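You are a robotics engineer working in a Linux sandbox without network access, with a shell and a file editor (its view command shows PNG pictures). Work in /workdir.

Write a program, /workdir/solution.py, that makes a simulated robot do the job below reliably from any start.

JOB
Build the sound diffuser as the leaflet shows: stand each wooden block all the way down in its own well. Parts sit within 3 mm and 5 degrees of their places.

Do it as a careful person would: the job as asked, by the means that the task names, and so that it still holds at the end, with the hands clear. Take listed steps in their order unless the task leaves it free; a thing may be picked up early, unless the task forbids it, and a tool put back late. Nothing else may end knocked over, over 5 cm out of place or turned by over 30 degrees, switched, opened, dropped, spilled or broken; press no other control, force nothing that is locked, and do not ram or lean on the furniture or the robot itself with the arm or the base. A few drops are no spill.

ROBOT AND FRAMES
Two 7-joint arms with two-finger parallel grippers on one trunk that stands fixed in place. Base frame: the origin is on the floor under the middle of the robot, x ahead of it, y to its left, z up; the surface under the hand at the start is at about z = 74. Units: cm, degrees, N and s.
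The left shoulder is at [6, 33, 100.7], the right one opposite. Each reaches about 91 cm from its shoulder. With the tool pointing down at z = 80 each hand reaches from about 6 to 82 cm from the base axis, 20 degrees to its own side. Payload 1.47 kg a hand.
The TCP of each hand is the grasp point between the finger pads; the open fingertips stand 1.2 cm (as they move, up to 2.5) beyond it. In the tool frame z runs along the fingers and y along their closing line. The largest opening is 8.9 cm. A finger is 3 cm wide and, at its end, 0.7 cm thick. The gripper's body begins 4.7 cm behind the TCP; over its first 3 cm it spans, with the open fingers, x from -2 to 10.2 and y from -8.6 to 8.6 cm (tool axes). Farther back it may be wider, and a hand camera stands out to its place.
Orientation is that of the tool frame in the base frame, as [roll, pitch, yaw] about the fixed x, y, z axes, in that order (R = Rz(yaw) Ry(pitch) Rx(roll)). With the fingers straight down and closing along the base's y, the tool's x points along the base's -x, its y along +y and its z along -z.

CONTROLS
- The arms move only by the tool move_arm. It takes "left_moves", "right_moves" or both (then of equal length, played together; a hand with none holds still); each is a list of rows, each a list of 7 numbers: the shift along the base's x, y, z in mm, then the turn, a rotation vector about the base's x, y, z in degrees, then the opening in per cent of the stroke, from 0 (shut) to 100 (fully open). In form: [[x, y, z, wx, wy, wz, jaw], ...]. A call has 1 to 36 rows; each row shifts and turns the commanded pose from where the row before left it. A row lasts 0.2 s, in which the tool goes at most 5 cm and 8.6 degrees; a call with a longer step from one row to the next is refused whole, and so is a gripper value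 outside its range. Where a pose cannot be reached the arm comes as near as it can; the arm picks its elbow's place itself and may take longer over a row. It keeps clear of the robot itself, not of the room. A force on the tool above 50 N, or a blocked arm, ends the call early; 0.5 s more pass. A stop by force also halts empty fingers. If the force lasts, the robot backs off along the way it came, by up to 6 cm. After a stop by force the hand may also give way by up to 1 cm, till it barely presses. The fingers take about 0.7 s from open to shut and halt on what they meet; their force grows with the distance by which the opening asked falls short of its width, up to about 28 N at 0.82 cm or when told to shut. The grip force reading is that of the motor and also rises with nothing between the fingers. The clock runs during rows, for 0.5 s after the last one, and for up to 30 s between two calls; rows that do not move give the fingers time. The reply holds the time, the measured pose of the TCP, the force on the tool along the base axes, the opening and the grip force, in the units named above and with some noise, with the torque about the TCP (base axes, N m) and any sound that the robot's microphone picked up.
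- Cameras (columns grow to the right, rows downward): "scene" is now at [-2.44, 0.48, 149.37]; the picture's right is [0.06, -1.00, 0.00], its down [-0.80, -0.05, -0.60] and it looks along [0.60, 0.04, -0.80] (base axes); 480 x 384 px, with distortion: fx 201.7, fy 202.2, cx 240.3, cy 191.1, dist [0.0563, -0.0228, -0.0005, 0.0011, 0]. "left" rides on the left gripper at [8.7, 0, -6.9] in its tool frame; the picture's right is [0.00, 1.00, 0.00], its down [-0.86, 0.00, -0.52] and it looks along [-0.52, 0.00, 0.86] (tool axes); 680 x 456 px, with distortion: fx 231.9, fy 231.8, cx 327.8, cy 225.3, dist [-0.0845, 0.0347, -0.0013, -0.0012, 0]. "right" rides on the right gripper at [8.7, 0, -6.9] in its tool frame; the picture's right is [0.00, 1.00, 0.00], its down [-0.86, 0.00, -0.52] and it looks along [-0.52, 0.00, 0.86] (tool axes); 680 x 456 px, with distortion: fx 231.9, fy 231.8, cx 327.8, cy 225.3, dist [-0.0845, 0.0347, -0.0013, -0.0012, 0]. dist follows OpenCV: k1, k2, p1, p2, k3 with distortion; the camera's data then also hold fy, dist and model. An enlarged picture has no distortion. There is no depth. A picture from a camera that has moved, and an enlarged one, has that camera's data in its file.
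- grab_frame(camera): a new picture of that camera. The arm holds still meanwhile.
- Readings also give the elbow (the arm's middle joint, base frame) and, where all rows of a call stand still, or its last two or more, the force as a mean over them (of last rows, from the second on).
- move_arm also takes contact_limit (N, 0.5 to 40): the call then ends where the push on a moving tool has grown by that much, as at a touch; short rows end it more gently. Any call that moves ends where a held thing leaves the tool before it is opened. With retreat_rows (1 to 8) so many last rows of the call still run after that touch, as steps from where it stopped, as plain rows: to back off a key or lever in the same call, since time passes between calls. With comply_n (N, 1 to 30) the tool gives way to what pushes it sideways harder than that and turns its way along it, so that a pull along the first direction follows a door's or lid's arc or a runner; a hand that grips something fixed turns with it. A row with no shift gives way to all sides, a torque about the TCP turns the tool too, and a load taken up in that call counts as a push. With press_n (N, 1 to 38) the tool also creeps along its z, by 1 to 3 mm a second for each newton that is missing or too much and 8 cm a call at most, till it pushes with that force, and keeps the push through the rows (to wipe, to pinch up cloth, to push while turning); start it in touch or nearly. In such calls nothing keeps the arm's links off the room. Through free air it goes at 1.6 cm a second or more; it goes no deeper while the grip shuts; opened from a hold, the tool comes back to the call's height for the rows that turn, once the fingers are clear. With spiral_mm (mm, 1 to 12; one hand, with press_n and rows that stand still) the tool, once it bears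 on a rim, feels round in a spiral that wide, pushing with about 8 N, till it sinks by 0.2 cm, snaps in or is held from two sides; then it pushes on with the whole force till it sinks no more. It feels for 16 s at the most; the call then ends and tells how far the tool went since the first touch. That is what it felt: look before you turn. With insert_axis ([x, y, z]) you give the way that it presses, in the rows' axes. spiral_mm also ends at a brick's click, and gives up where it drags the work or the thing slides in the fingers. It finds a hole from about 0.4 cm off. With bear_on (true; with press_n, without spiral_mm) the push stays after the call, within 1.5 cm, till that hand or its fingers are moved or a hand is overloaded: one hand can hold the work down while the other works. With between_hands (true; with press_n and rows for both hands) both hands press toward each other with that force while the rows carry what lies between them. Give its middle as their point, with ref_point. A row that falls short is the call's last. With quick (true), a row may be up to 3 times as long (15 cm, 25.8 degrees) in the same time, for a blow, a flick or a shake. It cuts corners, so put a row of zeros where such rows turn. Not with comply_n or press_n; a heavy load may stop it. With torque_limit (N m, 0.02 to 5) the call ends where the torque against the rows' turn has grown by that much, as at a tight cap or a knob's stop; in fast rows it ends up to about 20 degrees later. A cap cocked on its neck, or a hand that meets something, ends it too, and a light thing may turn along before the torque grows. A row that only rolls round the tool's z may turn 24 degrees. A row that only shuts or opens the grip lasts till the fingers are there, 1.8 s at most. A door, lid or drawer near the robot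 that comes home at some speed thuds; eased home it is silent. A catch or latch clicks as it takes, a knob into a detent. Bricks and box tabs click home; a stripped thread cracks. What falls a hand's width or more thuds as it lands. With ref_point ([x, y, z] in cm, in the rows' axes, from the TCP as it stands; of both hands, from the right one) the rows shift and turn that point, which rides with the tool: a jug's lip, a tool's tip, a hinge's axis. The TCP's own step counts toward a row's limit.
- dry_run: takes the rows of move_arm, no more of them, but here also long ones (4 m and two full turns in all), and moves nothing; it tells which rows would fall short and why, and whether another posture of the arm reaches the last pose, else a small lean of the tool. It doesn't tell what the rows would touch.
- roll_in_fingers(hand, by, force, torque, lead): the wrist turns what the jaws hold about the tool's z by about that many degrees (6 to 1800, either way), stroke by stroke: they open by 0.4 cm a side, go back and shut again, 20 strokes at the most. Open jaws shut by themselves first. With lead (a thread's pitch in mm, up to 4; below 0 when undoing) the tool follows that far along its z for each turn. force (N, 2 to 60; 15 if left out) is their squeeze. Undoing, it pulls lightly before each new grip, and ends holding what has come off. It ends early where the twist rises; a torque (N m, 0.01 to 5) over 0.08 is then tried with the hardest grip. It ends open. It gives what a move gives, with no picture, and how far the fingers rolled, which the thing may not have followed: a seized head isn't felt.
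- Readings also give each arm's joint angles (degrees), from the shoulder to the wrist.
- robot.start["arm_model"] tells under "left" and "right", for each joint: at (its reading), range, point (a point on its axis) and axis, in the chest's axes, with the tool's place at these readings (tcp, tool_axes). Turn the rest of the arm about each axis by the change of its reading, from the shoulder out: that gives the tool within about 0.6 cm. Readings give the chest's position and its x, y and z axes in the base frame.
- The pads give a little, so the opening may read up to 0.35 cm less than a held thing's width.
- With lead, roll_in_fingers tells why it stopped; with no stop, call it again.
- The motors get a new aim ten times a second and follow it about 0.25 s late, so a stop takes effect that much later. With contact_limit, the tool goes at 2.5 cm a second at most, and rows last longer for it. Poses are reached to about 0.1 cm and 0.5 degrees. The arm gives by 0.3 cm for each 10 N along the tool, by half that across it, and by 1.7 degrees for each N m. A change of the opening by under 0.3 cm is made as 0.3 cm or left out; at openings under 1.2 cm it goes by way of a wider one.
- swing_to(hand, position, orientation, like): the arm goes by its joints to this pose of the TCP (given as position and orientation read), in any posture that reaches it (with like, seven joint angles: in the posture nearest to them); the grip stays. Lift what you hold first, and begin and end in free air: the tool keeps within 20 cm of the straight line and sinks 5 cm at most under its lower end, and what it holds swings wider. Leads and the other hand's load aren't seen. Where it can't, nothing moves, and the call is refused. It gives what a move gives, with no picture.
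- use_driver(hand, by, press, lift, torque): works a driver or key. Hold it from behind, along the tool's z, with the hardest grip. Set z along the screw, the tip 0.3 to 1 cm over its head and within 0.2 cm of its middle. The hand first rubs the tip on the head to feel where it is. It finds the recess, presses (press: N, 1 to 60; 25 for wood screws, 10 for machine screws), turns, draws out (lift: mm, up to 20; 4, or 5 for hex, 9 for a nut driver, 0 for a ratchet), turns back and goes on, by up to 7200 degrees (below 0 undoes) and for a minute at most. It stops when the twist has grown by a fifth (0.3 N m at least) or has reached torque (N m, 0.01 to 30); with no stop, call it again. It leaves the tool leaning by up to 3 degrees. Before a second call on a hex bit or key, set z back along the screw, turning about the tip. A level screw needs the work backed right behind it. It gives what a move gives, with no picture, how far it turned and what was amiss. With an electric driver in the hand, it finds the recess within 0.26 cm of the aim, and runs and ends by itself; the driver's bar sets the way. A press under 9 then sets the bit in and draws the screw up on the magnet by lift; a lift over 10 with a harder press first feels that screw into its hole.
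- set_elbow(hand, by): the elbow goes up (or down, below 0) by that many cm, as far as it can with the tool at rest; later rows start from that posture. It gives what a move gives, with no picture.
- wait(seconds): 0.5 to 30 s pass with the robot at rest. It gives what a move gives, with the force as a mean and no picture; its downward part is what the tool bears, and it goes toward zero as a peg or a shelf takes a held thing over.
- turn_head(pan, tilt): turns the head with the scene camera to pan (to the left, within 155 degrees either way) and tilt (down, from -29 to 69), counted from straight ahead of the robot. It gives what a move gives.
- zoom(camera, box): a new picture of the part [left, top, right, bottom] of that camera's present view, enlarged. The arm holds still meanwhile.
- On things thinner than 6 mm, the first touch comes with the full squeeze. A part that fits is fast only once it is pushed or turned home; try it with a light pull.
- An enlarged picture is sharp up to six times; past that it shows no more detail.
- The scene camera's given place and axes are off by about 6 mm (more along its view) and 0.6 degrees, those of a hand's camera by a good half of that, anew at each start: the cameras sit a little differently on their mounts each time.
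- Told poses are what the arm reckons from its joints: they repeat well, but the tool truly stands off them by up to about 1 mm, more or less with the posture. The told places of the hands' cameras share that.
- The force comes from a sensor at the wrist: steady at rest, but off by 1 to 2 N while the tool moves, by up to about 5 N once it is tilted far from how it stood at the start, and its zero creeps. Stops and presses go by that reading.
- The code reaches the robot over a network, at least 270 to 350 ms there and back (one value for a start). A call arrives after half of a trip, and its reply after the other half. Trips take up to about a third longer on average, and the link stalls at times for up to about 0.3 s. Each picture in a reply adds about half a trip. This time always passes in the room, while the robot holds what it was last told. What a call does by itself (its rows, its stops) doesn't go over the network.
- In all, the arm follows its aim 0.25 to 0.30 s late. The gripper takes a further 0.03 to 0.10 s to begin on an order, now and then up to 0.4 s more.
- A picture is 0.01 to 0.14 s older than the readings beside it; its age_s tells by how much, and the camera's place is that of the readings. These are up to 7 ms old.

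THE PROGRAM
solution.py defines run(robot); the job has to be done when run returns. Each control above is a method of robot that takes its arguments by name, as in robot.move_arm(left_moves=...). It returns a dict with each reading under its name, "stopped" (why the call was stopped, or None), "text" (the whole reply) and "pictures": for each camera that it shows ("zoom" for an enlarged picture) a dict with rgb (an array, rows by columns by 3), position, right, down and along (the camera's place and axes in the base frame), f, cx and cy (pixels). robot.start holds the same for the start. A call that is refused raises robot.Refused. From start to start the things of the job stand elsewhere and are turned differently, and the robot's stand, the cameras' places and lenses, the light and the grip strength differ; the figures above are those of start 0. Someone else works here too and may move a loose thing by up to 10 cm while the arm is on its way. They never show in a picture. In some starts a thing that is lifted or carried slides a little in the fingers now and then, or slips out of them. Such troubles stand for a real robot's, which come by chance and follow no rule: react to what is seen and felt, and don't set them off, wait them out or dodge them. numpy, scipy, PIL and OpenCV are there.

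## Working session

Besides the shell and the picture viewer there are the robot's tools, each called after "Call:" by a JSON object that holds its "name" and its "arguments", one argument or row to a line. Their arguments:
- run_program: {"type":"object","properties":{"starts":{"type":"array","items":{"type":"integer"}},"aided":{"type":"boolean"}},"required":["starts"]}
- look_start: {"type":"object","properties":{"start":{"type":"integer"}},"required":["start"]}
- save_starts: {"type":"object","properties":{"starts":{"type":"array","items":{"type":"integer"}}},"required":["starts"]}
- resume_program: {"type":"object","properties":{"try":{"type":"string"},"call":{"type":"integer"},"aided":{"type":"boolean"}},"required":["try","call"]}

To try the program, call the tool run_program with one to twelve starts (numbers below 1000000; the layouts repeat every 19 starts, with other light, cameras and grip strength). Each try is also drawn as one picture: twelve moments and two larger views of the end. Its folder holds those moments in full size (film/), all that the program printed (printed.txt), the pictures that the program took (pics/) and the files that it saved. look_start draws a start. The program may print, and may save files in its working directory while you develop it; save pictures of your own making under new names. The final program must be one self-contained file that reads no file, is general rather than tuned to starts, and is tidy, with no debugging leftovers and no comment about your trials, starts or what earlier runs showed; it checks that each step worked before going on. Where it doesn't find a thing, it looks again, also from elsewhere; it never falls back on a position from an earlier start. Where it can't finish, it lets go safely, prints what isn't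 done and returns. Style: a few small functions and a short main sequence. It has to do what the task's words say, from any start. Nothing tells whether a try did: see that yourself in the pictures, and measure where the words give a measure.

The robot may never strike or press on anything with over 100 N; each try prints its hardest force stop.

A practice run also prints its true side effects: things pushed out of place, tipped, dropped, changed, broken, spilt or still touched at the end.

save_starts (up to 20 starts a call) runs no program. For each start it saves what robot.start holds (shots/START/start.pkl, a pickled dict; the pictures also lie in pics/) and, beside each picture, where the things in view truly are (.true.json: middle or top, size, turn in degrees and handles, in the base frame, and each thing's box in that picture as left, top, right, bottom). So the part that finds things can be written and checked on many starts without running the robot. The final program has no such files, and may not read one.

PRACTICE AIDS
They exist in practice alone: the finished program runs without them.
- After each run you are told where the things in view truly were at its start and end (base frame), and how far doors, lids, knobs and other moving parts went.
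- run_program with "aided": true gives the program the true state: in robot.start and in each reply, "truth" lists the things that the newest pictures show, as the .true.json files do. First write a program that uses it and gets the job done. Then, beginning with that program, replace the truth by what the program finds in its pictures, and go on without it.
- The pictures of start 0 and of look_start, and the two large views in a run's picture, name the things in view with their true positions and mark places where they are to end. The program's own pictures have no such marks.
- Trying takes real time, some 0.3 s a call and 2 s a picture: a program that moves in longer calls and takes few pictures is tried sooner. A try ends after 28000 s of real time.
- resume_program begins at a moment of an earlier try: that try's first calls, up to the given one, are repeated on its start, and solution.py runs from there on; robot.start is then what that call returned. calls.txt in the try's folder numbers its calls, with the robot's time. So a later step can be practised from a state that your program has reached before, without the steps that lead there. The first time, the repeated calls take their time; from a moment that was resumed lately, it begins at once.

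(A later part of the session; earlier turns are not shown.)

```bash
cd /workdir; ls; ls dev runs; wc -l dev/p1.py dev/p2.py dev/harness.py; cat dev/mk.sh; cat dev/p1.py
```

```text
base.py
dev
mont.py
pics
runs
shots
solution.py
start0
t1.py
t2.py
t3.py
t4.py
t5.py
t6.py
t7.py
vis.py
dev:
cal.pkl
harness.py
lv.py
mk.sh
off.py
old_collect.py
p1.py
p2.py
sol.py
story.sh
t_hold.py
t_insp.py
t_search.py
t_still.py
tones.py
truemount.py
tryvar.sh
x_insert.py
x_short.py

runs:
002_start1
003_start0
004_start0
004_start1
004_start19
004_start2
005_start0
006_start0
007_start0
008_start20
008_start21
008_start22
008_start23
008_start24
008_start25
008_start26
008_start27
008_start28
008_start29
009_start0
010_start0
011_start0
012_start18
012_start30
012_start31
012_start32
012_start33
012_start34
012_start35
012_start36
012_start38
012_start39
012_start40
012_start41
013_start30
014_start42
014_start43
014_start44
014_start45
014_start46
014_start47
014_start48
014_start49
014_start50
014_start51
014_start52
014_start53
  517 dev/p1.py
  534 dev/p2.py
  119 dev/harness.py
 1170 total
#!/bin/bash
# mk.sh final | mk.sh dev [extra.py] ['CFG dict']
cd /workdir
if [ "$1" = final ]; then cat dev/p1.py dev/p2.py > solution.py
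else (cat dev/p1.py dev/p2.py; echo "CFG = ${3:-dict()}"; cat dev/harness.py; [ -n "$2" ] && cat dev/$2) > solution.py; fi
cat dev/p1.py dev/p2.py > dev/sol.py
python3 -m pyflakes solution.py 2>/dev/null; python3 -c "import ast;ast.parse(open('solution.py').read())"
"""Build the sound diffuser: read the leaflet's plan, then seat the blocks colour by colour.

Lengths are in cm and angles in degrees. A pose is a 4 x 4 matrix. A box is the matrix that
maps the cube from -1 to 1 onto it. A block's frame lies in its middle, with z along its
height. The tray's frame lies on the table under its middle, with x away from its red mark.
"""
from dataclasses import dataclass
from functools import cache
from itertools import islice, pairwise, product

import cv2
import numpy as np
from numpy.linalg import inv, norm
from scipy import ndimage
from scipy.optimize import least_squares
from scipy.spatial.transform import Rotation

TABLE = 74.0
HEIGHTS = {'white': 3.0, 'orange': 5.5, 'teal': 8.0, 'brown': 10.5}  # in the order of the leaflet's steps
COLOURS = list(HEIGHTS)
SIDE, CHAMFER = 3.6, 0.16
PITCH, ROWS, COLUMNS = 4.0, 4, 5
DECK, FLOOR, RIDGE, RIM = 1.0, 1.2, 2.1, 2.2  # heights of the base plate, the wells' floor, their walls' roofs and tops
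PLATE = (9.5, 11.5)  # half the size of the tray's base plate
LEAN, PRINT_SCALE, PRINT_HEIGHT = 26, 0.51, 6.3  # of the leaflet and of its view from above
TIP = 2.47  # how far the fingertips stand beyond the TCP when they hold a block
UP = np.array([0.0, 0.0, 1.0])
DOWN = np.diag([1.0, -1.0, -1.0, 1.0])  # the tool pointing down, its camera on the far side
RANDOM = np.random.default_rng(0)


class Trouble(Exception):
    """A step did not work as expected."""


# Geometry

def shift(x=0.0, y=0.0, z=0.0):
    pose = np.eye(4)
    pose[:3, 3] = x, y, z
    return pose


def turn(x=0.0, y=0.0, z=0.0):
    pose = np.eye(4)
    pose[:3, :3] = Rotation.from_rotvec([x, y, z], degrees=True).as_matrix()
    return pose


def nudged(pose, step):
    """The pose shifted by step[:3] and turned about its own origin by step[3:], in base axes."""
    return shift(*pose[:3, 3] + step[:3]) @ turn(*step[3:]) @ shift(*-pose[:3, 3]) @ pose


def difference(start, end):
    """The step that nudges one pose to the other."""
    spin = Rotation.from_matrix(end[:3, :3] @ start[:3, :3].T).as_rotvec(degrees=True)
    return np.r_[end[:3, 3] - start[:3, 3], spin]


def placed(pose, points):
    return points @ pose[:3, :3].T + pose[:3, 3]


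def unit(vectors):
    return vectors / np.maximum(norm(vectors, axis=-1, keepdims=True), 1e-9)


def slant(axis):
    """The angle between an axis and straight up."""
    return np.degrees(np.arccos(np.clip(axis[2], -1, 1)))


def ramp(value, start, end):
    return np.clip((value - start) / (end - start), 0, 1)


def lattice(*axes):
    return np.stack(np.meshgrid(*axes, indexing='ij'), -1).squeeze().astype(float)


def box(x, y, z):
    """The box that spans these three ranges."""
    ranges = np.array([x, y, z], float)
    return shift(*ranges.mean(1)) @ np.diag([*np.ptp(ranges, axis=1) / 2, 1])


def corners(solid):
    return placed(solid, np.array(list(product((-1, 1), repeat=3))))


def clearance(movers, obstacles, enough=2.0):
    """The least gap between two sets of boxes, by separating axes; below zero where they overlap."""
    a, b = np.reshape(movers, (-1, 4, 4)), np.reshape(obstacles, (-1, 4, 4))
    apart = np.abs(a[:, None, :3, 3] - b[:, :3, 3]) - np.abs(a[:, None, :3, :3]).sum(-1) - np.abs(b[:, :3, :3]).sum(-1)
    i, j = np.nonzero(apart.max(-1) < enough)
    if not len(i):
        return enough
    edges = np.concatenate([a[i, :3, :3], b[j, :3, :3]], 2)
    sides = unit(edges.transpose(0, 2, 1))
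    axes = np.concatenate([sides, unit(np.cross(sides[:, :3, None], sides[:, None, 3:]).reshape(-1, 9, 3))], 1)
    gaps = np.abs(axes @ (a[i, :3, 3:] - b[j, :3, 3:]))[..., 0] - np.abs(axes @ edges).sum(-1)
    return min(enough, np.where(norm(axes, axis=-1) > 0.5, gaps, -np.inf).max(1).min())


def hidden(eye, points, boxes):
    """Which points lie in or behind one of the boxes, seen from the eye."""
    into = inv(np.reshape(boxes, (-1, 4, 4)))
    origin = (into @ [*eye, 1])[:, None, :3]
    rays = (points - eye) @ into[:, :3, :3].transpose(0, 2, 1) + 1e-9
    near, far = np.sort([(-1 - origin) / rays, (1 - origin) / rays], axis=0)
    return (np.maximum(near.max(-1), 0) < np.minimum(far.min(-1), 1)).any(0)


@cache
def gripper(opening):
    """Boxes round the hand in the tool frame: fingers and their links first, then body, wrist and camera."""
    links = [(1.5, 0.75, 0.0), (1.0, 1.6, 0.8), (1.4, 2.3, 3.4), (1.4, 3.6, 4.9), (1.0, 5.2, 6.2)]
    parts = [box((-wide, wide), (side * opening / 2, side * (opening / 2 + thick)), (-6.5, TIP - back))
             for wide, thick, back in links for side in (-1, 1)]
    return np.array(parts + [box((-2.6, 2.6), (-5.4, 5.4), (-9, -4.6)), box((-6.2, 5), (-7, 7), (-19, -8)),
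                             box((-11, 11), (-11, 11), (-31, -19)), box((4, 10.5), (-1.8, 1.8), (-13, -6.3))])


def tray_boxes(tray):
    x, y = PITCH * ROWS / 2 + 0.12, PITCH * COLUMNS / 2 + 0.12
    return [tray @ box((-x, x), (-y, y), (0, RIM)), tray @ box((-PLATE[0], PLATE[0]), (-PLATE[1], PLATE[1]), (0, FLOOR)),
            tray @ box((-1.3, 1.3), (-13.8, 13.8), (0, FLOOR))]


def cell(row, column):
    """A well's place in the tray's frame; rows count from the far side, columns from the left."""
    return shift(PITCH * ((ROWS - 1) / 2 - row), PITCH * ((COLUMNS - 1) / 2 - column))


# Pictures

class View:
    """A picture with its camera; its tone is log red/green, log green/blue and log brightness."""

    def __init__(self, picture, tool, opening):
        self.rgb = picture['rgb'].astype(np.float32)
        self.tool = tool
        self.hand = list(tool @ gripper(round(opening, 1))[:11])
        self.told = shift(*picture['position'])
        self.told[:3, :3] = Rotation.from_matrix(np.transpose([picture[k] for k in ('right', 'down', 'along')])).as_matrix()
        self.camera = self.told
        self.focus = np.array([picture['f'], picture.get('fy', picture['f'])])
        self.middle = np.array([picture['cx'], picture['cy']])
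        self.dist = picture.get('dist', np.zeros(5))
        logs = np.log(cv2.GaussianBlur(self.rgb, (0, 0), 0.7) + 4)
        self.tone = np.dstack([logs[..., 0] - logs[..., 1], logs[..., 1] - logs[..., 2], logs.mean(2)])

    @property
    def eye(self):
        return self.camera[:3, 3]

    def remount(self, error):
        """Correct the camera's place by an error of its mount, given in the tool frame."""
        self.camera = self.tool @ nudged(inv(self.tool) @ self.told, error)

    def project(self, points):
        local = placed(inv(self.camera), points)
        x, y = (local[..., i] / np.maximum(local[..., 2], 1e-3) for i in (0, 1))
        k1, k2, p1, p2, k3 = self.dist
        r = np.minimum(x * x + y * y, 9)
        gain = 1 + r * (k1 + r * (k2 + r * k3))
        bent = [x * gain + 2 * p1 * x * y + p2 * (r + 2 * x * x), y * gain + 2 * p2 * x * y + p1 * (r + 2 * y * y)]
        return (np.stack(bent, -1) * self.focus + self.middle).astype(np.float32)

    def sample(self, image, points):
        """The image's values at a 2D array of points in the room; NaN outside the picture."""
        return cv2.remap(image, self.project(points), None, cv2.INTER_LINEAR, borderValue=(np.nan,) * 4)

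    def sees(self, points, blockers):
        pixels = self.project(points)
        framed = ((pixels > 4) & (pixels < np.array(self.rgb.shape[1::-1]) - 5)).all(1)
        return framed & ~hidden(self.eye, points, self.hand + blockers)

    def silhouette(self, boxes):
        mask = np.zeros(self.rgb.shape[:2], np.uint8)
        for solid in boxes:
            points = placed(solid, lattice(*[np.linspace(-1, 1, 5)] * 3).reshape(-1, 3))
            ahead = points[unit(points - self.eye) @ self.camera[:3, 2] > 0.3]
            if len(ahead) > 2:
                cv2.fillConvexPoly(mask, cv2.convexHull(self.project(ahead).astype(np.int32)), 1)
        return cv2.dilate(mask, np.ones((5, 5))) > 0

    def table_tone(self):
        ground = lattice(np.arange(25, 85), np.arange(-50, 50), [TABLE])
        tones = self.sample(self.tone, ground).reshape(-1, 3)
        return np.median(tones[self.sees(ground.reshape(-1, 3), [])], 0)


def likeness(tone, colour):
    """From 0 to 1, how much a tone (relative to the table's) is like a colour. The table is like white."""
    a, b, light = np.moveaxis(tone, -1, 0)
    shade = np.maximum(-light, 0)
    if colour == 'white':
        return ramp(b - 0.2 * shade, 0.2, 0.14) * ramp(np.abs(a) - 0.08 * shade, 0.14, 0.09) * ramp(shade, 1.3, 1.0)
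    if colour == 'orange':
        return ramp(a - 0.16 * shade, 0.24, 0.32) * ramp(b, 0.38, 0.48)
    if colour == 'teal':
        return ramp(a, -0.15, -0.3)
    if colour == 'brown':
        return ramp(a - 0.75 * b, 0.02, 0.07) * ramp(a, 0.1, 0.17) * ramp(b - 0.2 * a, -0.05, 0.02) * ramp(b, 0.52, 0.44)
    if colour == 'red':
        return ramp(a - 2.5 * b, 0, 0.2) * ramp(a, 0.3, 0.45)
    return ramp(b, 0.12, 0.18) * ramp(a - 0.75 * b, 0.03, -0.02) * ramp(a, 0, 0.05)


# The tray and the leaflet

def match_tray(view, plane, size, yaws, scale=1.0):
    """Find the tray's wooden border and red mark on a plane; gives the score and the frame there."""
    step, reach = 0.2 * scale, 68
    ground = placed(plane, lattice(*[np.arange(-size, size, step)] * 2, [0]))
    tone = view.sample(view.tone, ground)
    wood, red = (np.nan_to_num(likeness(tone, colour)) for colour in ('wood', 'red'))
    patch = lattice(*[np.arange(-reach, reach + 1) * 0.2] * 2, [0])
    found = []
    for yaw in yaws:
        x, y, _ = np.moveaxis(placed(turn(z=-yaw), patch), -1, 0)
        out = np.maximum(np.abs(x) - PLATE[0], np.abs(y) - PLATE[1])
        border, ring, mark = (np.float32(part / part.sum()) for part in (
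            (out < 0) & (out > -1.2), (out > 0) & (out < 1.2), (np.abs(x + 8.8) < 0.5) & (np.abs(y) < 3.5)))
        scores = cv2.matchTemplate(wood, border - ring, cv2.TM_CCORR) + 0.3 * cv2.matchTemplate(red, mark, cv2.TM_CCORR)
        _, score, _, (j, i) = cv2.minMaxLoc(scores)
        found.append((score, shift(*ground[i + reach, j + reach] - plane[:3, 3]) @ plane @ turn(z=yaw)))
    return max(found, key=lambda match: match[0])


def tray_walls(tray):
    """The middle of each wall's roof, and the direction across that wall."""
    x, y = (PITCH * (np.arange(count + 1) - count / 2) for count in (ROWS, COLUMNS))
    across_x = lattice(x, y[:-1] + PITCH / 2, [RIDGE]).reshape(-1, 3)
    across_y = lattice(x[:-1] + PITCH / 2, y, [RIDGE]).reshape(-1, 3)
    return placed(tray, np.r_[across_x, across_y]), np.repeat(tray[:3, :2].T, [len(across_x), len(across_y)], 0)


def sight_walls(view, tray, reach):
    """Rays in the camera's frame to the bright roofs of the walls, and which of them are clear."""
    middles, across = tray_walls(tray)
    offsets = np.arange(-reach - 0.3, reach + 0.3, 0.02)
    lines = middles[:, None] + across[:, None] * offsets[:, None]
    along = np.cross(across, UP)[:, None]
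    tone = np.mean([view.sample(view.tone, lines + along * t) for t in np.linspace(-1.2, 1.2, 13)], 0)
    slope = ndimage.gaussian_filter1d(tone[..., 2], 1.5, order=1)
    band = np.sqrt(np.maximum(np.roll(slope, 6, 1), 0) * np.maximum(-np.roll(slope, -6, 1), 0))
    band = ndimage.gaussian_filter1d(np.nan_to_num(band * likeness(tone, 'wood')), 1.5) * (np.abs(offsets) < reach)
    roofs = lines[np.arange(len(lines)), band.argmax(1)]
    return placed(inv(view.camera), roofs), band.max(1) > 0.3 * np.median(band.max(1))


def calibrate(views, rough):
    """Fit the error of the camera's mount and the tray's frame to several views of its walls."""
    def apply(unknowns):
        for view in views:
            view.remount(unknowns[:6])
        return nudged(rough, np.r_[unknowns[6:8], 0, 0, 0, unknowns[8]])

    def misses(unknowns):
        middles, across = tray_walls(apply(unknowns))
        for view, (rays, clear) in zip(views, sightings):
            rays = rays @ view.camera[:3, :3].T
            hits = view.eye + rays * (middles[:, 2:] - view.eye[2]) / rays[:, 2:]
            yield from ((hits - middles) * across).sum(1)[clear]

    spread = np.array([0.4, 0.4, 0.4, 0.6, 0.6, 0.6, 5, 5, 10])
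    unknowns = np.zeros(9)
    for reach in (1.6, 0.8, 0.3, 0.2):
        sightings = [sight_walls(view, apply(unknowns), reach) for view in views]
        unknowns = least_squares(lambda u: np.r_[np.array(list(misses(u))) / 0.03, u / spread], unknowns, loss='soft_l1').x
    good = np.sum(np.abs(list(misses(unknowns))) < 0.06) / (len(views) * len(tray_walls(rough)[0]))
    return good, unknowns[:6], apply(unknowns)


def red_mark(views, tray):
    """How much of the red mark the views show where this frame of the tray expects it."""
    points = placed(tray, lattice([-8.8], np.linspace(-3, 3, 7), [DECK]))[None]
    return np.nansum([likeness(view.sample(view.tone, points), 'red') for view in views])


def locate_print(view, guess):
    """Find the frame of the leaflet's view from above, which is at a known height on the leaning sheet."""
    spot, yaws = guess, np.arange(-30, 31, 5)
    for size, step in ((24, 2.5), (10, 1), (9, 0)):
        planes = [shift(*spot) @ turn(z=yaw) @ turn(y=LEAN - 90) for yaw in yaws]
        matches = [match_tray(view, plane, size, [0], PRINT_SCALE) for plane in planes]
        best = np.argmax([score for score, _ in matches])
        score, frame = matches[best]
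        ray = frame[:3, 3] - view.eye
        spot, yaws = view.eye + ray * (guess[2] - view.eye[2]) / ray[2], yaws[best] + step * np.arange(-4, 5)
    return score, frame


def read_cells(view, frame):
    """The colour printed in each well of the view from above ('wood' if it stays empty), or None if unclear."""
    patch = lattice(*[np.linspace(-0.9, 0.9, 7)] * 2, [0])
    paper = lattice([-10.5, 10.3], np.linspace(-10, 10, 21), [0])
    neutral = np.nanmedian(view.sample(view.tone, placed(frame, paper * PRINT_SCALE)), (0, 1))
    cells = {}
    for place in product(range(ROWS), range(COLUMNS)):
        tone = view.sample(view.tone, placed(frame, placed(cell(*place), patch) * PRINT_SCALE)) - neutral
        shares = {colour: np.nan_to_num(likeness(tone, colour)).mean() for colour in COLOURS + ['wood']}
        shares['wood'] -= shares['orange']
        cells[place] = max(shares, key=shares.get)
        if shares[cells[place]] < 0.6:
            return None
    return cells


# Blocks

@dataclass(eq=False)
class Block:
    colour: str
    pose: np.ndarray
    well: tuple = None  # set once it is seated where the plan wants it

    @property
    def half(self):
        return np.array([SIDE, SIDE, HEIGHTS[self.colour]]) / 2

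    @property
    def box(self):
        return self.pose @ np.diag([*self.half, 1])

    def at(self, pose):
        return Block(self.colour, pose)


@cache
def outline(height):
    """Points on a block's edges: for each its place, its edge's direction and the normals of the two faces."""
    a, b, h = SIDE / 2, SIDE / 2 - CHAMFER, height / 2
    out, slope = (1, 0, 0), unit(np.array([1, 0, 1]))
    edges = [((a, -a, h - CHAMFER), (a, a, h - CHAMFER), out, slope), ((b, -b, h), (b, b, h), slope, UP),
             ((a, a, 0), (a, a, h - CHAMFER), out, (0, 1, 0))]
    rows = np.array([(np.add(start, np.subtract(end, start) * t), unit(np.subtract(end, start)), first, second)
                     for start, end, first, second in edges for t in np.linspace(0.1, 0.9, 9 if start[2] else 2 + int(height / 3))])
    return np.concatenate([rows @ (turn(z=90 * k) @ turn(x=flip))[:3, :3].T for k in range(4) for flip in (0, 180)]).transpose(1, 0, 2)


def skin():
    """Points on the faces of the cube from -1 to 1, and their normals."""
    face = lattice([1], *[np.linspace(-0.8, 0.8, 4)] * 2).reshape(-1, 3)
    points = np.concatenate([side * np.roll(face, k, 1) for k in range(3) for side in (-1, 1)])
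    return points, np.trunc(points)


def sight_edges(view, block, blockers, reach):
    """Search across the block's visible edges; gives for each point its place, the direction across the edge,
    a pixel's size there, and the offsets and strengths of the five best steps in brightness."""
    points, along, first, second = outline(HEIGHTS[block.colour]) @ block.pose[:3, :3].T
    points = points + block.pose[:3, 3]
    facing = np.sum([((view.eye - points) * normal).sum(1) > 0 for normal in (first, second)], 0)
    keep = np.flatnonzero((facing > 0) & view.sees(points, blockers))
    if not len(keep):
        return np.zeros((0, 17))
    points, along, outer = points[keep], along[keep], facing[keep, None] == 1
    across = unit(np.cross(along, view.eye - points))
    across *= np.sign((across * (first + second)[keep]).sum(1, keepdims=True))
    pixel = (points - view.eye) @ view.camera[:3, 2:3] / view.focus[0]
    span = reach / pixel + 1.5
    steps = np.arange(-int(span.max()) - 4, int(span.max()) + 4.1, 0.5)
    lines = points[:, None] + across[:, None] * (steps * pixel)[..., None]
    rgb = np.mean([view.sample(view.rgb, lines + along[:, None] * t) for t in (-0.12, 0, 0.12)], 0)
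    slope = norm(ndimage.gaussian_filter1d(rgb, 1.2, 1, order=1), axis=2) / (norm(rgb, axis=2).mean(1, keepdims=True) + 40)
    like = likeness(view.sample(view.tone, lines), block.colour)
    if block.colour == 'white':  # it takes on the tint of what is near, and the table is like it
        fits = np.maximum(np.roll(like, 5, 1), 0.8)
    else:
        fits = np.maximum(np.roll(like, 5, 1), 0.4) * (1 - 0.6 * np.roll(like, -5, 1) * outer)
    left, right = np.roll(slope, 1, 1), np.roll(slope, -1, 1)
    peaks = (slope >= left) & (slope >= right) & (np.abs(steps) < span)
    strengths = np.nan_to_num(peaks * fits * slope ** 2 / (slope ** 2 + 0.012 ** 2))
    offsets = pixel * (steps + np.nan_to_num((right - left) / (8 * slope - 4 * left - 4 * right + 1e-9)).clip(-0.25, 0.25))
    best = np.argsort(-strengths * np.exp(-(steps / span) ** 2), axis=1)[:, :5]
    return np.c_[points, across, pixel, np.take_along_axis(offsets, best, 1), np.take_along_axis(strengths, best, 1)]


def fit(block, views, blockers, freedom=np.eye(6), reaches=(0.8, 0.4, 0.15), starts=40):
    """Draw a block onto its edges in the views by the steps that freedom spans; gives its support and pose."""
    pose, sizes = block.pose, np.sqrt(freedom ** 2 @ np.repeat([1, 40 / norm(block.half)], 3) ** 2)
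    for reach in reaches:
        edges = np.concatenate([sight_edges(view, block.at(pose), blockers, reach) for view in views])
        if len(edges) < 12:
            return 0.0, pose
        points, across, pixel, offsets, strengths = np.split(edges, [3, 6, 7, 12], axis=1)
        effect = np.c_[across, np.radians(np.cross(points - pose[:3, 3], across))] @ freedom.T * sizes
        steps = RANDOM.normal(0, reach, (starts, len(freedom))) * np.linspace(0, 0.6, starts)[:, None]
        for slack in (0.2, 0.12, 0.06, 0.03, 0, 0):
            scale = np.hypot(0.6 * pixel, 0.035) + slack * reach
            misses = offsets - (steps @ effect.T)[..., None]
            pulls = strengths / (1 + 0.25 * (misses / scale) ** 2) ** 3
            weighted = effect.T * (pulls.sum(2) / scale.T ** 2)[:, None]
            steps += np.linalg.solve(weighted @ effect + 4 * np.eye(len(freedom)),
                                     ((pulls * misses).sum(2) / scale.T ** 2 @ effect)[..., None])[..., 0]
        supports = pulls.max(2).mean(1)
        pose = nudged(pose, steps[supports.argmax()] * sizes @ freedom)
    return supports.max(), pose


def colour_share(block, views, blockers):
    """The share of the block's visible faces that has its colour."""
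    points, normals = skin()
    points, normals = placed(block.box, points), normals @ block.pose[:3, :3].T
    shares = [np.zeros(2)]
    for view in views:
        seen = view.sees(points, blockers) & ((unit(view.eye - points) * normals).sum(1) > 0.3)
        shares.append(likeness(view.sample(view.tone, points[None])[0, seen], block.colour))
    return np.concatenate(shares).mean()


def rested(block):
    """The block's pose laid flat on the table if it is nearly so, else None."""
    axis = np.abs(block.pose[2, :3]).argmax()
    up = block.pose[:3, axis] * np.sign(block.pose[2, axis])
    rise = TABLE + block.half[axis] - block.pose[2, 3]
    if slant(up) > 6 or abs(rise) > 0.3:
        return None
    return nudged(block.pose, np.r_[0, 0, rise, slant(up) * unit(np.cross(up, UP))])


SLIDE = np.eye(6)[[0, 1, 5]]


def refine(block, views, blockers):
    """Fit a block freely, or sliding on the table where it rests there; gives a score and the block."""
    support, pose = fit(block, views, blockers)
    flat = rested(block.at(pose))
    if flat is not None:
        support, pose = fit(block.at(flat), views, blockers, SLIDE, (0.15,))
    return support * colour_share(block.at(pose), views, blockers) * (1 if flat is None else 1.1), block.at(pose)


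def brighter_than_table(tone):
    """From 0 to 1, how much each pixel outshines the bare table around it."""
    light, ground = tone[..., 2], 0.1
    bare = likeness(tone, 'white') * ramp(light, -0.6, -0.3)
    for _ in range(2):
        ground = cv2.blur(bare * np.clip(light, ground - 0.25, ground + 0.12), (61, 61)) / (cv2.blur(bare, (61, 61)) + 1e-3)
    return ramp(light - ground, 0.1, 0.25)


def colour_volume(views, colour, known, leaflet, grid):
    """For each point of a grid over the table, how well the views agree that an unknown block of this colour is there."""
    total, count = 0, 0
    for view in views:
        like = likeness(view.tone, colour)
        unsure = np.max([likeness(view.tone, other) for other in COLOURS[1:]], 0)
        if colour == 'white':
            like, unsure = like * brighter_than_table(view.tone), np.maximum(unsure, like)
        evidence = np.maximum(like, 0.35 * unsure)
        evidence[view.silhouette([leaflet] + [other.box for other in known if other.colour == colour])] = 0.35
        weight = np.where(view.silhouette([leaflet] + [other.box for other in known]) & (evidence <= 0.35), 0.3, 1)
        image = np.dstack([evidence * weight, weight]).astype(np.float32) * ~view.silhouette(view.hand)[..., None]
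        values = np.nan_to_num(view.sample(image, grid.reshape(len(grid), -1, 3))).reshape(*grid.shape[:3], 2)
        behind = view.eye[:2] + (grid - view.eye)[..., :2] * (view.eye[2] - TABLE) / (view.eye[2] - grid[..., 2:])
        values[((behind < grid[0, 0, 0, :2]) | (behind > grid[-1, -1, 0, :2])).any(-1)] *= 0.2
        total, count = total + values[..., 0], count + values[..., 1]
    return (total + 0.2) / (count + 0.7)


def guess_poses(colour, volume, origin, voxel, seed, count=150):
    """Let standing, lying and tumbled guesses climb the colour volume; gives the best few of each kind."""
    half, kind = Block(colour, None).half, np.arange(3 * count) // count
    points, normals = skin()

    def worth(middles, turns):
        axes = turns.as_matrix().transpose(0, 2, 1)
        places = (points * half) @ axes + middles[:, None]
        weights = np.maximum((normals @ axes)[..., 2], 0) + (0.05 if colour == 'white' else 0.7)
        values = ndimage.map_coordinates(volume, np.moveaxis((places - origin) / voxel, -1, 0), order=1)
        return (values * weights).sum(1) / weights.sum(1)

    free = np.where(kind[:, None] == 2, 1, SLIDE.sum(0))
    angles = RANDOM.uniform(0, 360, (len(kind), 3)) * free[:, 3:] + np.outer(kind == 1, [90, 0, 0])
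    turns = Rotation.from_euler('xyz', angles, degrees=True)
    middles = seed + RANDOM.normal(0, 0.8, (len(kind), 3))
    middles[kind < 2, 2] = origin[2] + voxel + np.where(kind == 0, half[2], half[0])[kind < 2]
    scores = worth(middles, turns)
    for size in np.geomspace(1, 0.12, 70):
        steps = RANDOM.normal(0, size, free.shape) * free * (RANDOM.random(free.shape) < 0.6)
        trial = middles + steps[:, :3], Rotation.from_rotvec(0.4 * steps[:, 3:]) * turns
        better = (new := worth(*trial)) > scores
        middles[better], scores[better] = trial[0][better], new[better]
        turns = Rotation.from_quat(np.where(better[:, None], trial[1].as_quat(), turns.as_quat()))
    ranks = np.argsort(-scores)
    picks = [i for k, some in enumerate((2, 3, 8)) for i in ranks[kind[ranks] == k][:4 * some:4] if scores[i] > 0.88 * scores.max()]
    return [shift(*middles[i]) @ turn(*turns[i].as_rotvec(degrees=True)) for i in picks]


def search(views, colour, known, tray, leaflet):
    """Yield scores and blocks of a colour that may lie on the table, the likeliest first. The known may grow meanwhile."""
    voxel = 0.6
    grid = tray[:3, 3] + lattice(np.arange(-42, 42, voxel), np.arange(-64, 64, voxel), np.arange(-voxel, 17, voxel))
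    volume = colour_volume(views, colour, known, leaflet, grid)
    volume[..., 0] = 0
    seeds, struck = ndimage.uniform_filter(volume, (5, 5, 3)), 0
    while True:
        for other in known[struck:]:
            outside = (np.abs(placed(inv(other.pose), grid)) - other.half).max(-1)
            volume[outside < -0.3], seeds[outside < (1.2 if other.colour == colour else 0.3)] = 0, 0
        seed, struck = grid.reshape(-1, 3)[seeds.argmax()], len(known)
        if seeds.max() < 0.45:
            return
        others, best = [other.box for other in known], (0, None)
        for pose in guess_poses(colour, volume, grid[0, 0, 0], voxel, seed):
            score, block = refine(Block(colour, pose), views, others + tray_boxes(tray))
            if score > best[0] and clearance(block.box, others + [leaflet]) > -1:
                best = score, block
            if best[0] > 0.5:
                break
        seeds[(np.abs(grid - seed) < [2, 2, 3]).all(-1)] = 0
        yield best
```

```bash
cd /workdir; cat dev/p2.py | sed -n 1,300p
```

```text
# The arms

STROKE, PLAY = 8.9, 1.4  # the fingers' full opening, and how much wider than a block they open
CEILING = TABLE + 13.5  # an empty hand travels above this height
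MARGIN = 0.25  # the least gap between the hand and anything else


def lowest(boxes):
    return (boxes[:, 2, 3] - np.abs(boxes[:, 2, :3]).sum(1)).min()


def way_out(tool):
    """The direction nearest to straight up in which open fingers come off a block."""
    return unit(UP - tool[2, 1] * tool[:3, 1])


def raised(tool, load, level, way=UP):
    """The tool's pose drawn back along a way until all of its load is above a level."""
    return shift(*way / way[2] * max(level - lowest(tool @ load), 0)) @ tool


class Arm:
    def __init__(self, robot, name, side):
        self.robot, self.name, self.side = robot, name, side
        self.shoulder = np.array([6, 33 * side, 100.7])
        self.read(robot.start)
        self.lens = View(robot.start['pictures'][name], self.pose, self.opening)
        self.mount, self.neutral, self.tray = np.zeros(6), np.zeros(3), None
        self.jaw, self.parked = STROKE, False

    def read(self, reply):
        self.pose = shift(*reply[f'{self.name}_position'])
        self.pose[:3, :3] = Rotation.from_euler('xyz', reply[f'{self.name}_orientation'], degrees=True).as_matrix()
        self.opening = reply[f'{self.name}_gripper_width']

    def bearing(self, point):
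        x, y, _ = point - self.shoulder
        return np.degrees(np.arctan2(y, x))

    def strain(self, tools, rise=12.5):
        """How hard it is to take each pose and to rise from it; infinite where that is out of reach."""
        camera, along = tools[..., :3, 0], tools[..., :3, 2]
        flange = tools[..., :3, 3] - 24.7 * along
        out = flange - self.shoulder
        across = unit(out - along * (out * along).sum(-1, keepdims=True))
        wrist = out - 7.6 * across
        stretch = np.maximum(norm(wrist, axis=-1), norm(wrist + rise * UP, axis=-1))
        forearm = wrist / 65 - UP * np.sqrt(1 - ramp(norm(wrist, axis=-1, keepdims=True), 0, 65) ** 2)
        bend = (forearm * across).sum(-1)
        tilt, twist = (np.degrees(np.arccos(np.clip(cosine, -1, 1))) for cosine in (-along[..., 2], (camera * across).sum(-1)))
        possible = (stretch < 63.8) & (bend > 0.15) & (tilt < 57) & (twist + tilt < 150) & (flange[..., 0] > 22)
        return np.where(possible, tilt / 12 + (twist / 140) ** 2 + ramp(stretch, 61, 64) + ramp(bend, 0.4, 0.15), np.inf)

    def attitude(self, tool):
        """A pose as place, lean and heading; the heading is counted the way that the wrist can turn."""
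        lean = slant(-tool[:3, 2]) * unit(np.cross(tool[:3, 2], UP))
        x, y = (turn(*-lean) @ tool)[:2, 0]
        bearing = self.bearing(tool[:3, 3] - 24.7 * tool[:3, 2])
        return np.r_[tool[:3, 3], lean[:2], bearing + (np.degrees(np.arctan2(y, x)) - bearing + 180) % 360 - 180]

    def line(self, start, end, pace=4.0):
        a, b = self.attitude(start), self.attitude(end)
        count = 1 + int(max(norm(b[:3] - a[:3]) / pace, (norm(b[3:5] - a[3:5]) + abs(b[5] - a[5])) / 7.5))
        return [shift(*at[:3]) @ turn(*at[3:5]) @ turn(z=at[5]) @ DOWN for at in np.linspace(a, b, count + 1)]

    def route(self, start, end, load, obstacles, floor=CEILING):
        """The lowest clear line from over one pose to over another; empty if there is none."""
        for level in np.arange(floor, CEILING + 8, 1.0):
            path = self.line(raised(start, load, level), raised(end, load, level))
            if clearance([tool @ load for tool in path], obstacles) > 1.6:
                return path
        return []

    def rows(self, path):
        steps = [difference(a, b) for a, b in pairwise(path)]
        return [[*(10 * step[:3]).tolist(), *step[3:].tolist(), min(100.0, 100 * self.jaw / STROKE)] for step in steps]

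    def can_follow(self, path):
        try:
            return 'fall short' not in self.robot.dry_run(**{f'{self.name}_moves': self.rows([self.pose] + path)})['text']
        except self.robot.Refused:
            return False

    def move(self, tool, pace=4.0, **options):
        """Go straight to a pose; gives whether a touch that was asked for ended the move."""
        rows, self.parked = self.rows(self.line(self.pose, tool, pace) + [tool] * 2), False
        for first in range(0, len(rows), 36):
            reply = self.robot.move_arm(**{f'{self.name}_moves': rows[first:first + 36]}, **options)
            self.read(reply)
            if reply['stopped'] and 'as was asked' in reply['stopped']:
                return True
            if reply['stopped']:
                raise Trouble(reply['stopped'])
        miss = difference(self.pose, tool)
        if norm(miss[:3]) > 1 or norm(miss[3:]) > 4:
            raise Trouble(f'the {self.name} hand fell short of its aim')
        return False

    def travel(self, tool, load, obstacles, floor=CEILING):
        """Rise, and cross to over a pose."""
        path = self.route(self.pose, tool, load, obstacles, floor)
        if not path:
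            raise Trouble(f'the {self.name} hand has no clear way')
        if path[0][2, 3] > self.pose[2, 3] + 0.3:
            self.move(path[0], 2.5)
        self.move(path[-1])

    def press(self, **options):
        """Push the held block straight down, lightly."""
        self.read(self.robot.move_arm(**{f'{self.name}_moves': self.rows([self.pose] * 13)}, press_n=10, insert_axis=[0, 0, -1], **options))

    def set_jaw(self, opening):
        self.jaw = float(opening)
        self.move(self.pose)

    def rest_pose(self):
        return shift(28, 50 * self.side, 114) @ DOWN

    def swing_to_rest(self):
        self.read(self.robot.swing_to(hand=self.name, position=self.rest_pose()[:3, 3].tolist(), orientation=[180, 0, 0],
                                      like=[-35, -45, 0, 120, 0, 100, -35]))
        self.parked = True

    def vantage(self, point, distance, twist, lean=0, aside=0):
        """A pose that points the tool at a point, leaning back as far as is needed to reach it."""
        tools = np.array([shift(*point) @ turn(z=self.bearing(point)) @ turn(y=-tilt) @ turn(z=twist * self.side) @ DOWN
                          @ shift(0, aside, -distance) for tilt in range(lean, 57, 4)])
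        tools = np.array([raised(tool, gripper(STROKE), CEILING) for tool in tools])
        return tools[self.strain(tools, 0).argmin()]

    def look(self, subject=None):
        """A view from the hand's camera: all of it, or enlarged to a box."""
        if subject is None:
            view = View(self.robot.grab_frame(camera=self.name)['pictures'][self.name], self.pose, self.opening)
            self.neutral = view.table_tone()
        else:
            pixels = self.lens.project(placed(self.lens.tool @ inv(self.pose), corners(subject)))
            frame = np.clip([pixels.min(0) - 12, pixels.max(0) + 12], [[0, 0], [60, 60]],
                            self.lens.rgb.shape[1::-1] - np.array([[60, 60], [0, 0]]))
            picture = self.robot.zoom(camera=self.name, box=frame.astype(int).ravel().tolist())['pictures']['zoom']
            view = View(picture, self.pose, self.opening)
        view.tone -= self.neutral
        view.remount(self.mount)
        return view


# What is where

SURVEY_STATIONS = [(42, 44, 30), (62, 46, 80), (74, 24, 0), (60, 12, -60), (42, 18, -115)]  # x, y and twist
TRAY_STATIONS = [(36, -110, 0, 8), (36, 0, 0, -8), (36, 110, 0, 8), (16, 120, 0, 0), (16, 40, 0, 5), (16, -40, 0, -5), (16, -120, 0, 0)]


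class Scene:
    def __init__(self, robot):
        self.arms = [Arm(robot, 'left', 1), Arm(robot, 'right', -1)]
        self.fixtures = [box((0, 120), (-80, 80), (TABLE - 5, TABLE))]
        self.tray = self.leaflet = None
        self.plan, self.blocks, self.setbacks = {}, [], 0

    def blockers(self, block):
        """What may hide a block from a camera."""
        return [other.box for other in self.blocks if other is not block] + tray_boxes(self.tray)

    def obstacles(self, *ignored):
        """What the hands must stay clear of; loose blocks get some room to spare."""
        return np.array(self.fixtures + [block.pose @ np.diag([*block.half + (0 if block.well else 0.3), 1])
                                         for block in self.blocks if block not in ignored])

    def nearest_arm(self, point):
        return min(self.arms, key=lambda arm: norm(point - arm.shoulder))

    def park(self, arm):
        if not arm.parked:
            arm.travel(arm.rest_pose(), gripper(STROKE), self.obstacles())
            arm.swing_to_rest()

    def call_on(self, arm):
        self.park(next(other for other in self.arms if other is not arm))

    def look_from(self, arm, tool, subject=None):
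        self.call_on(arm)
        arm.travel(tool, gripper(STROKE), self.obstacles())
        return arm.look(subject)

    def over_tray(self, block):
        return clearance(block.box, tray_boxes(self.tray)[0] @ np.diag([1, 1, 15, 1])) < 0

    def open_wells(self, colour):
        taken = [block.well for block in self.blocks]
        return [well for well in self.plan if self.plan[well] == colour and well not in taken]

    def seat(self, well):
        """The pose of the block that belongs in a well."""
        return self.tray @ cell(*well) @ shift(z=FLOOR + HEIGHTS[self.plan[well]] / 2)

    def enter(self, block):
        """Take note of a block, as seated if it is all the way down in a well of its colour."""
        block = block.at(block.pose @ turn(x=180 * (block.pose[2, 2] < 0)))
        for well in self.open_wells(block.colour):
            if norm(block.pose[:3, 3] - self.seat(well)[:3, 3]) < 0.5 and slant(block.pose[:3, 2]) < 5:
                block = Block(block.colour, self.seat(well), well)
        self.blocks.append(block)
        return block

    def missing(self, colour):
        return list(self.plan.values()).count(colour) - sum(block.colour == colour for block in self.blocks)

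    def unfilled(self):
        return [(colour, well) for colour in COLOURS for well in self.open_wells(colour)]


def measure_tray(scene, arm, rough):
    """Measure the tray and the mount of this arm's camera from all sides, near and far; gives whether that worked."""
    views = [scene.look_from(arm, arm.vantage(rough[:3, 3], *station), tray_boxes(rough)[0]) for station in TRAY_STATIONS]
    good, mount, tray = calibrate(views, rough)
    if good > 0.6:
        arm.mount, arm.tray = mount, max(tray, tray @ turn(z=180), key=lambda frame: red_mark(views, frame))
    return good > 0.6


def find_tray(scene):
    """Gives the mean of the tray's frames as the two arms measure it."""
    for (x, y, twist), arm in product(((58, 6, 0), (55, 16, 60), (62, -4, -60), (50, 24, 0)), scene.arms):
        view = scene.look_from(arm, arm.vantage(np.array([x, y * arm.side, TABLE]), 36, twist))
        score, plate = match_tray(view, shift(58, 0, TABLE + DECK), 40, range(-180, 180, 3))
        if score > 0.55 and all(measure_tray(scene, each, shift(z=-DECK) @ plate) for each in scene.arms):
            left, right = (each.tray for each in scene.arms)
            return nudged(left, difference(left, right) / 2)
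    raise Trouble('the tray was not found')


def read_leaflet(scene):
    """Read the view from above until two readings agree; gives the wells' colours and a box round the leaflet."""
    spot, readings = placed(scene.tray, np.array([27.5, -12.5, PRINT_HEIGHT])), []
    for lean, aside, arm in product((32, 20, 44), (0, 12), scene.arms):
        score, frame = locate_print(scene.look_from(arm, arm.vantage(spot, 30, 0, lean, aside * arm.side)), spot)
        if score < 0.5:
            continue
        view = arm.look(frame @ box((-6, 6), (-7, 7), (0, 0)))
        score, frame = locate_print(view, frame[:3, 3])
        cells = read_cells(view, frame)
        if cells and cells in readings:
            return {well: colour for well, colour in cells.items() if colour in HEIGHTS}, frame @ box((-8, 24), (-10, 35), (-14, 0.8))
        readings.append(cells)
    raise Trouble('the leaflet could not be read')


def close_views(scene, block):
    arm = scene.nearest_arm(block.pose[:3, 3])
    return [scene.look_from(arm, arm.vantage(block.pose[:3, 3], 17, twist), block.box) for twist in (-100, 0, 100)]


def inspect(scene, block):
    """Look at a block closely from three sides to tell how it lies; it may also have dropped into the nearest well."""
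    views, guesses = close_views(scene, block), [block.pose]
    if scene.over_tray(block):
        wells = [scene.tray @ cell(*well) @ shift(z=FLOOR + block.half[2]) for well in product(range(ROWS), range(COLUMNS))]
        guesses.append(min(wells, key=lambda pose: norm(pose[:3, 3] - block.pose[:3, 3])))
    flips = [(0, 0), (90, 0), (0, 90)] if block.colour == 'white' else [(0, 0)]
    fits = [refine(block.at(guess @ turn(*flip)), views, scene.blockers(block)) for guess, flip in product(guesses, flips)]
    return max(fits, key=lambda each: each[0])


def still_there(scene, block, views):
    support, pose = fit(block, views, scene.blockers(block), SLIDE, (0.3, 0.15), 8)
    return support > 0.35 and colour_share(block.at(pose), views, scene.blockers(block)) > 0.45


def survey(scene, demand):
    """Look over the table with both hands, each time from slightly elsewhere, and bring the blocks up to date."""
    views = []
    for arm, (x, y, twist) in product(scene.arms, SURVEY_STATIONS):
        point = np.array([x, y * arm.side, TABLE]) + RANDOM.uniform(-4, 4, 3) * [1, 1, 0]
        views.append(scene.look_from(arm, arm.vantage(point, 36, twist + RANDOM.uniform(-15, 15))))
    scene.blocks = [block for block in scene.blocks
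                    if still_there(scene, block, views) or still_there(scene, block, close_views(scene, block))]
    for colour in filter(scene.missing, reversed(COLOURS)):
        for score, block in islice(search(views, colour, scene.blocks, scene.tray, scene.leaflet), scene.missing(colour) + 3):
            plain = score > 0.35 and not scene.setbacks and abs(block.pose[2, 2]) > 0.9999
            if score > 0.15 and not plain:
                score, block = inspect(scene, block)
            if plain or score > demand:
                scene.enter(block)
            if not scene.missing(colour):
                break


# Planning

@dataclass
class Move:
    arm: Arm
    block: Block
    grip: np.ndarray  # the tool's pose in the block's frame
    width: float
    goal: np.ndarray

    @property
```

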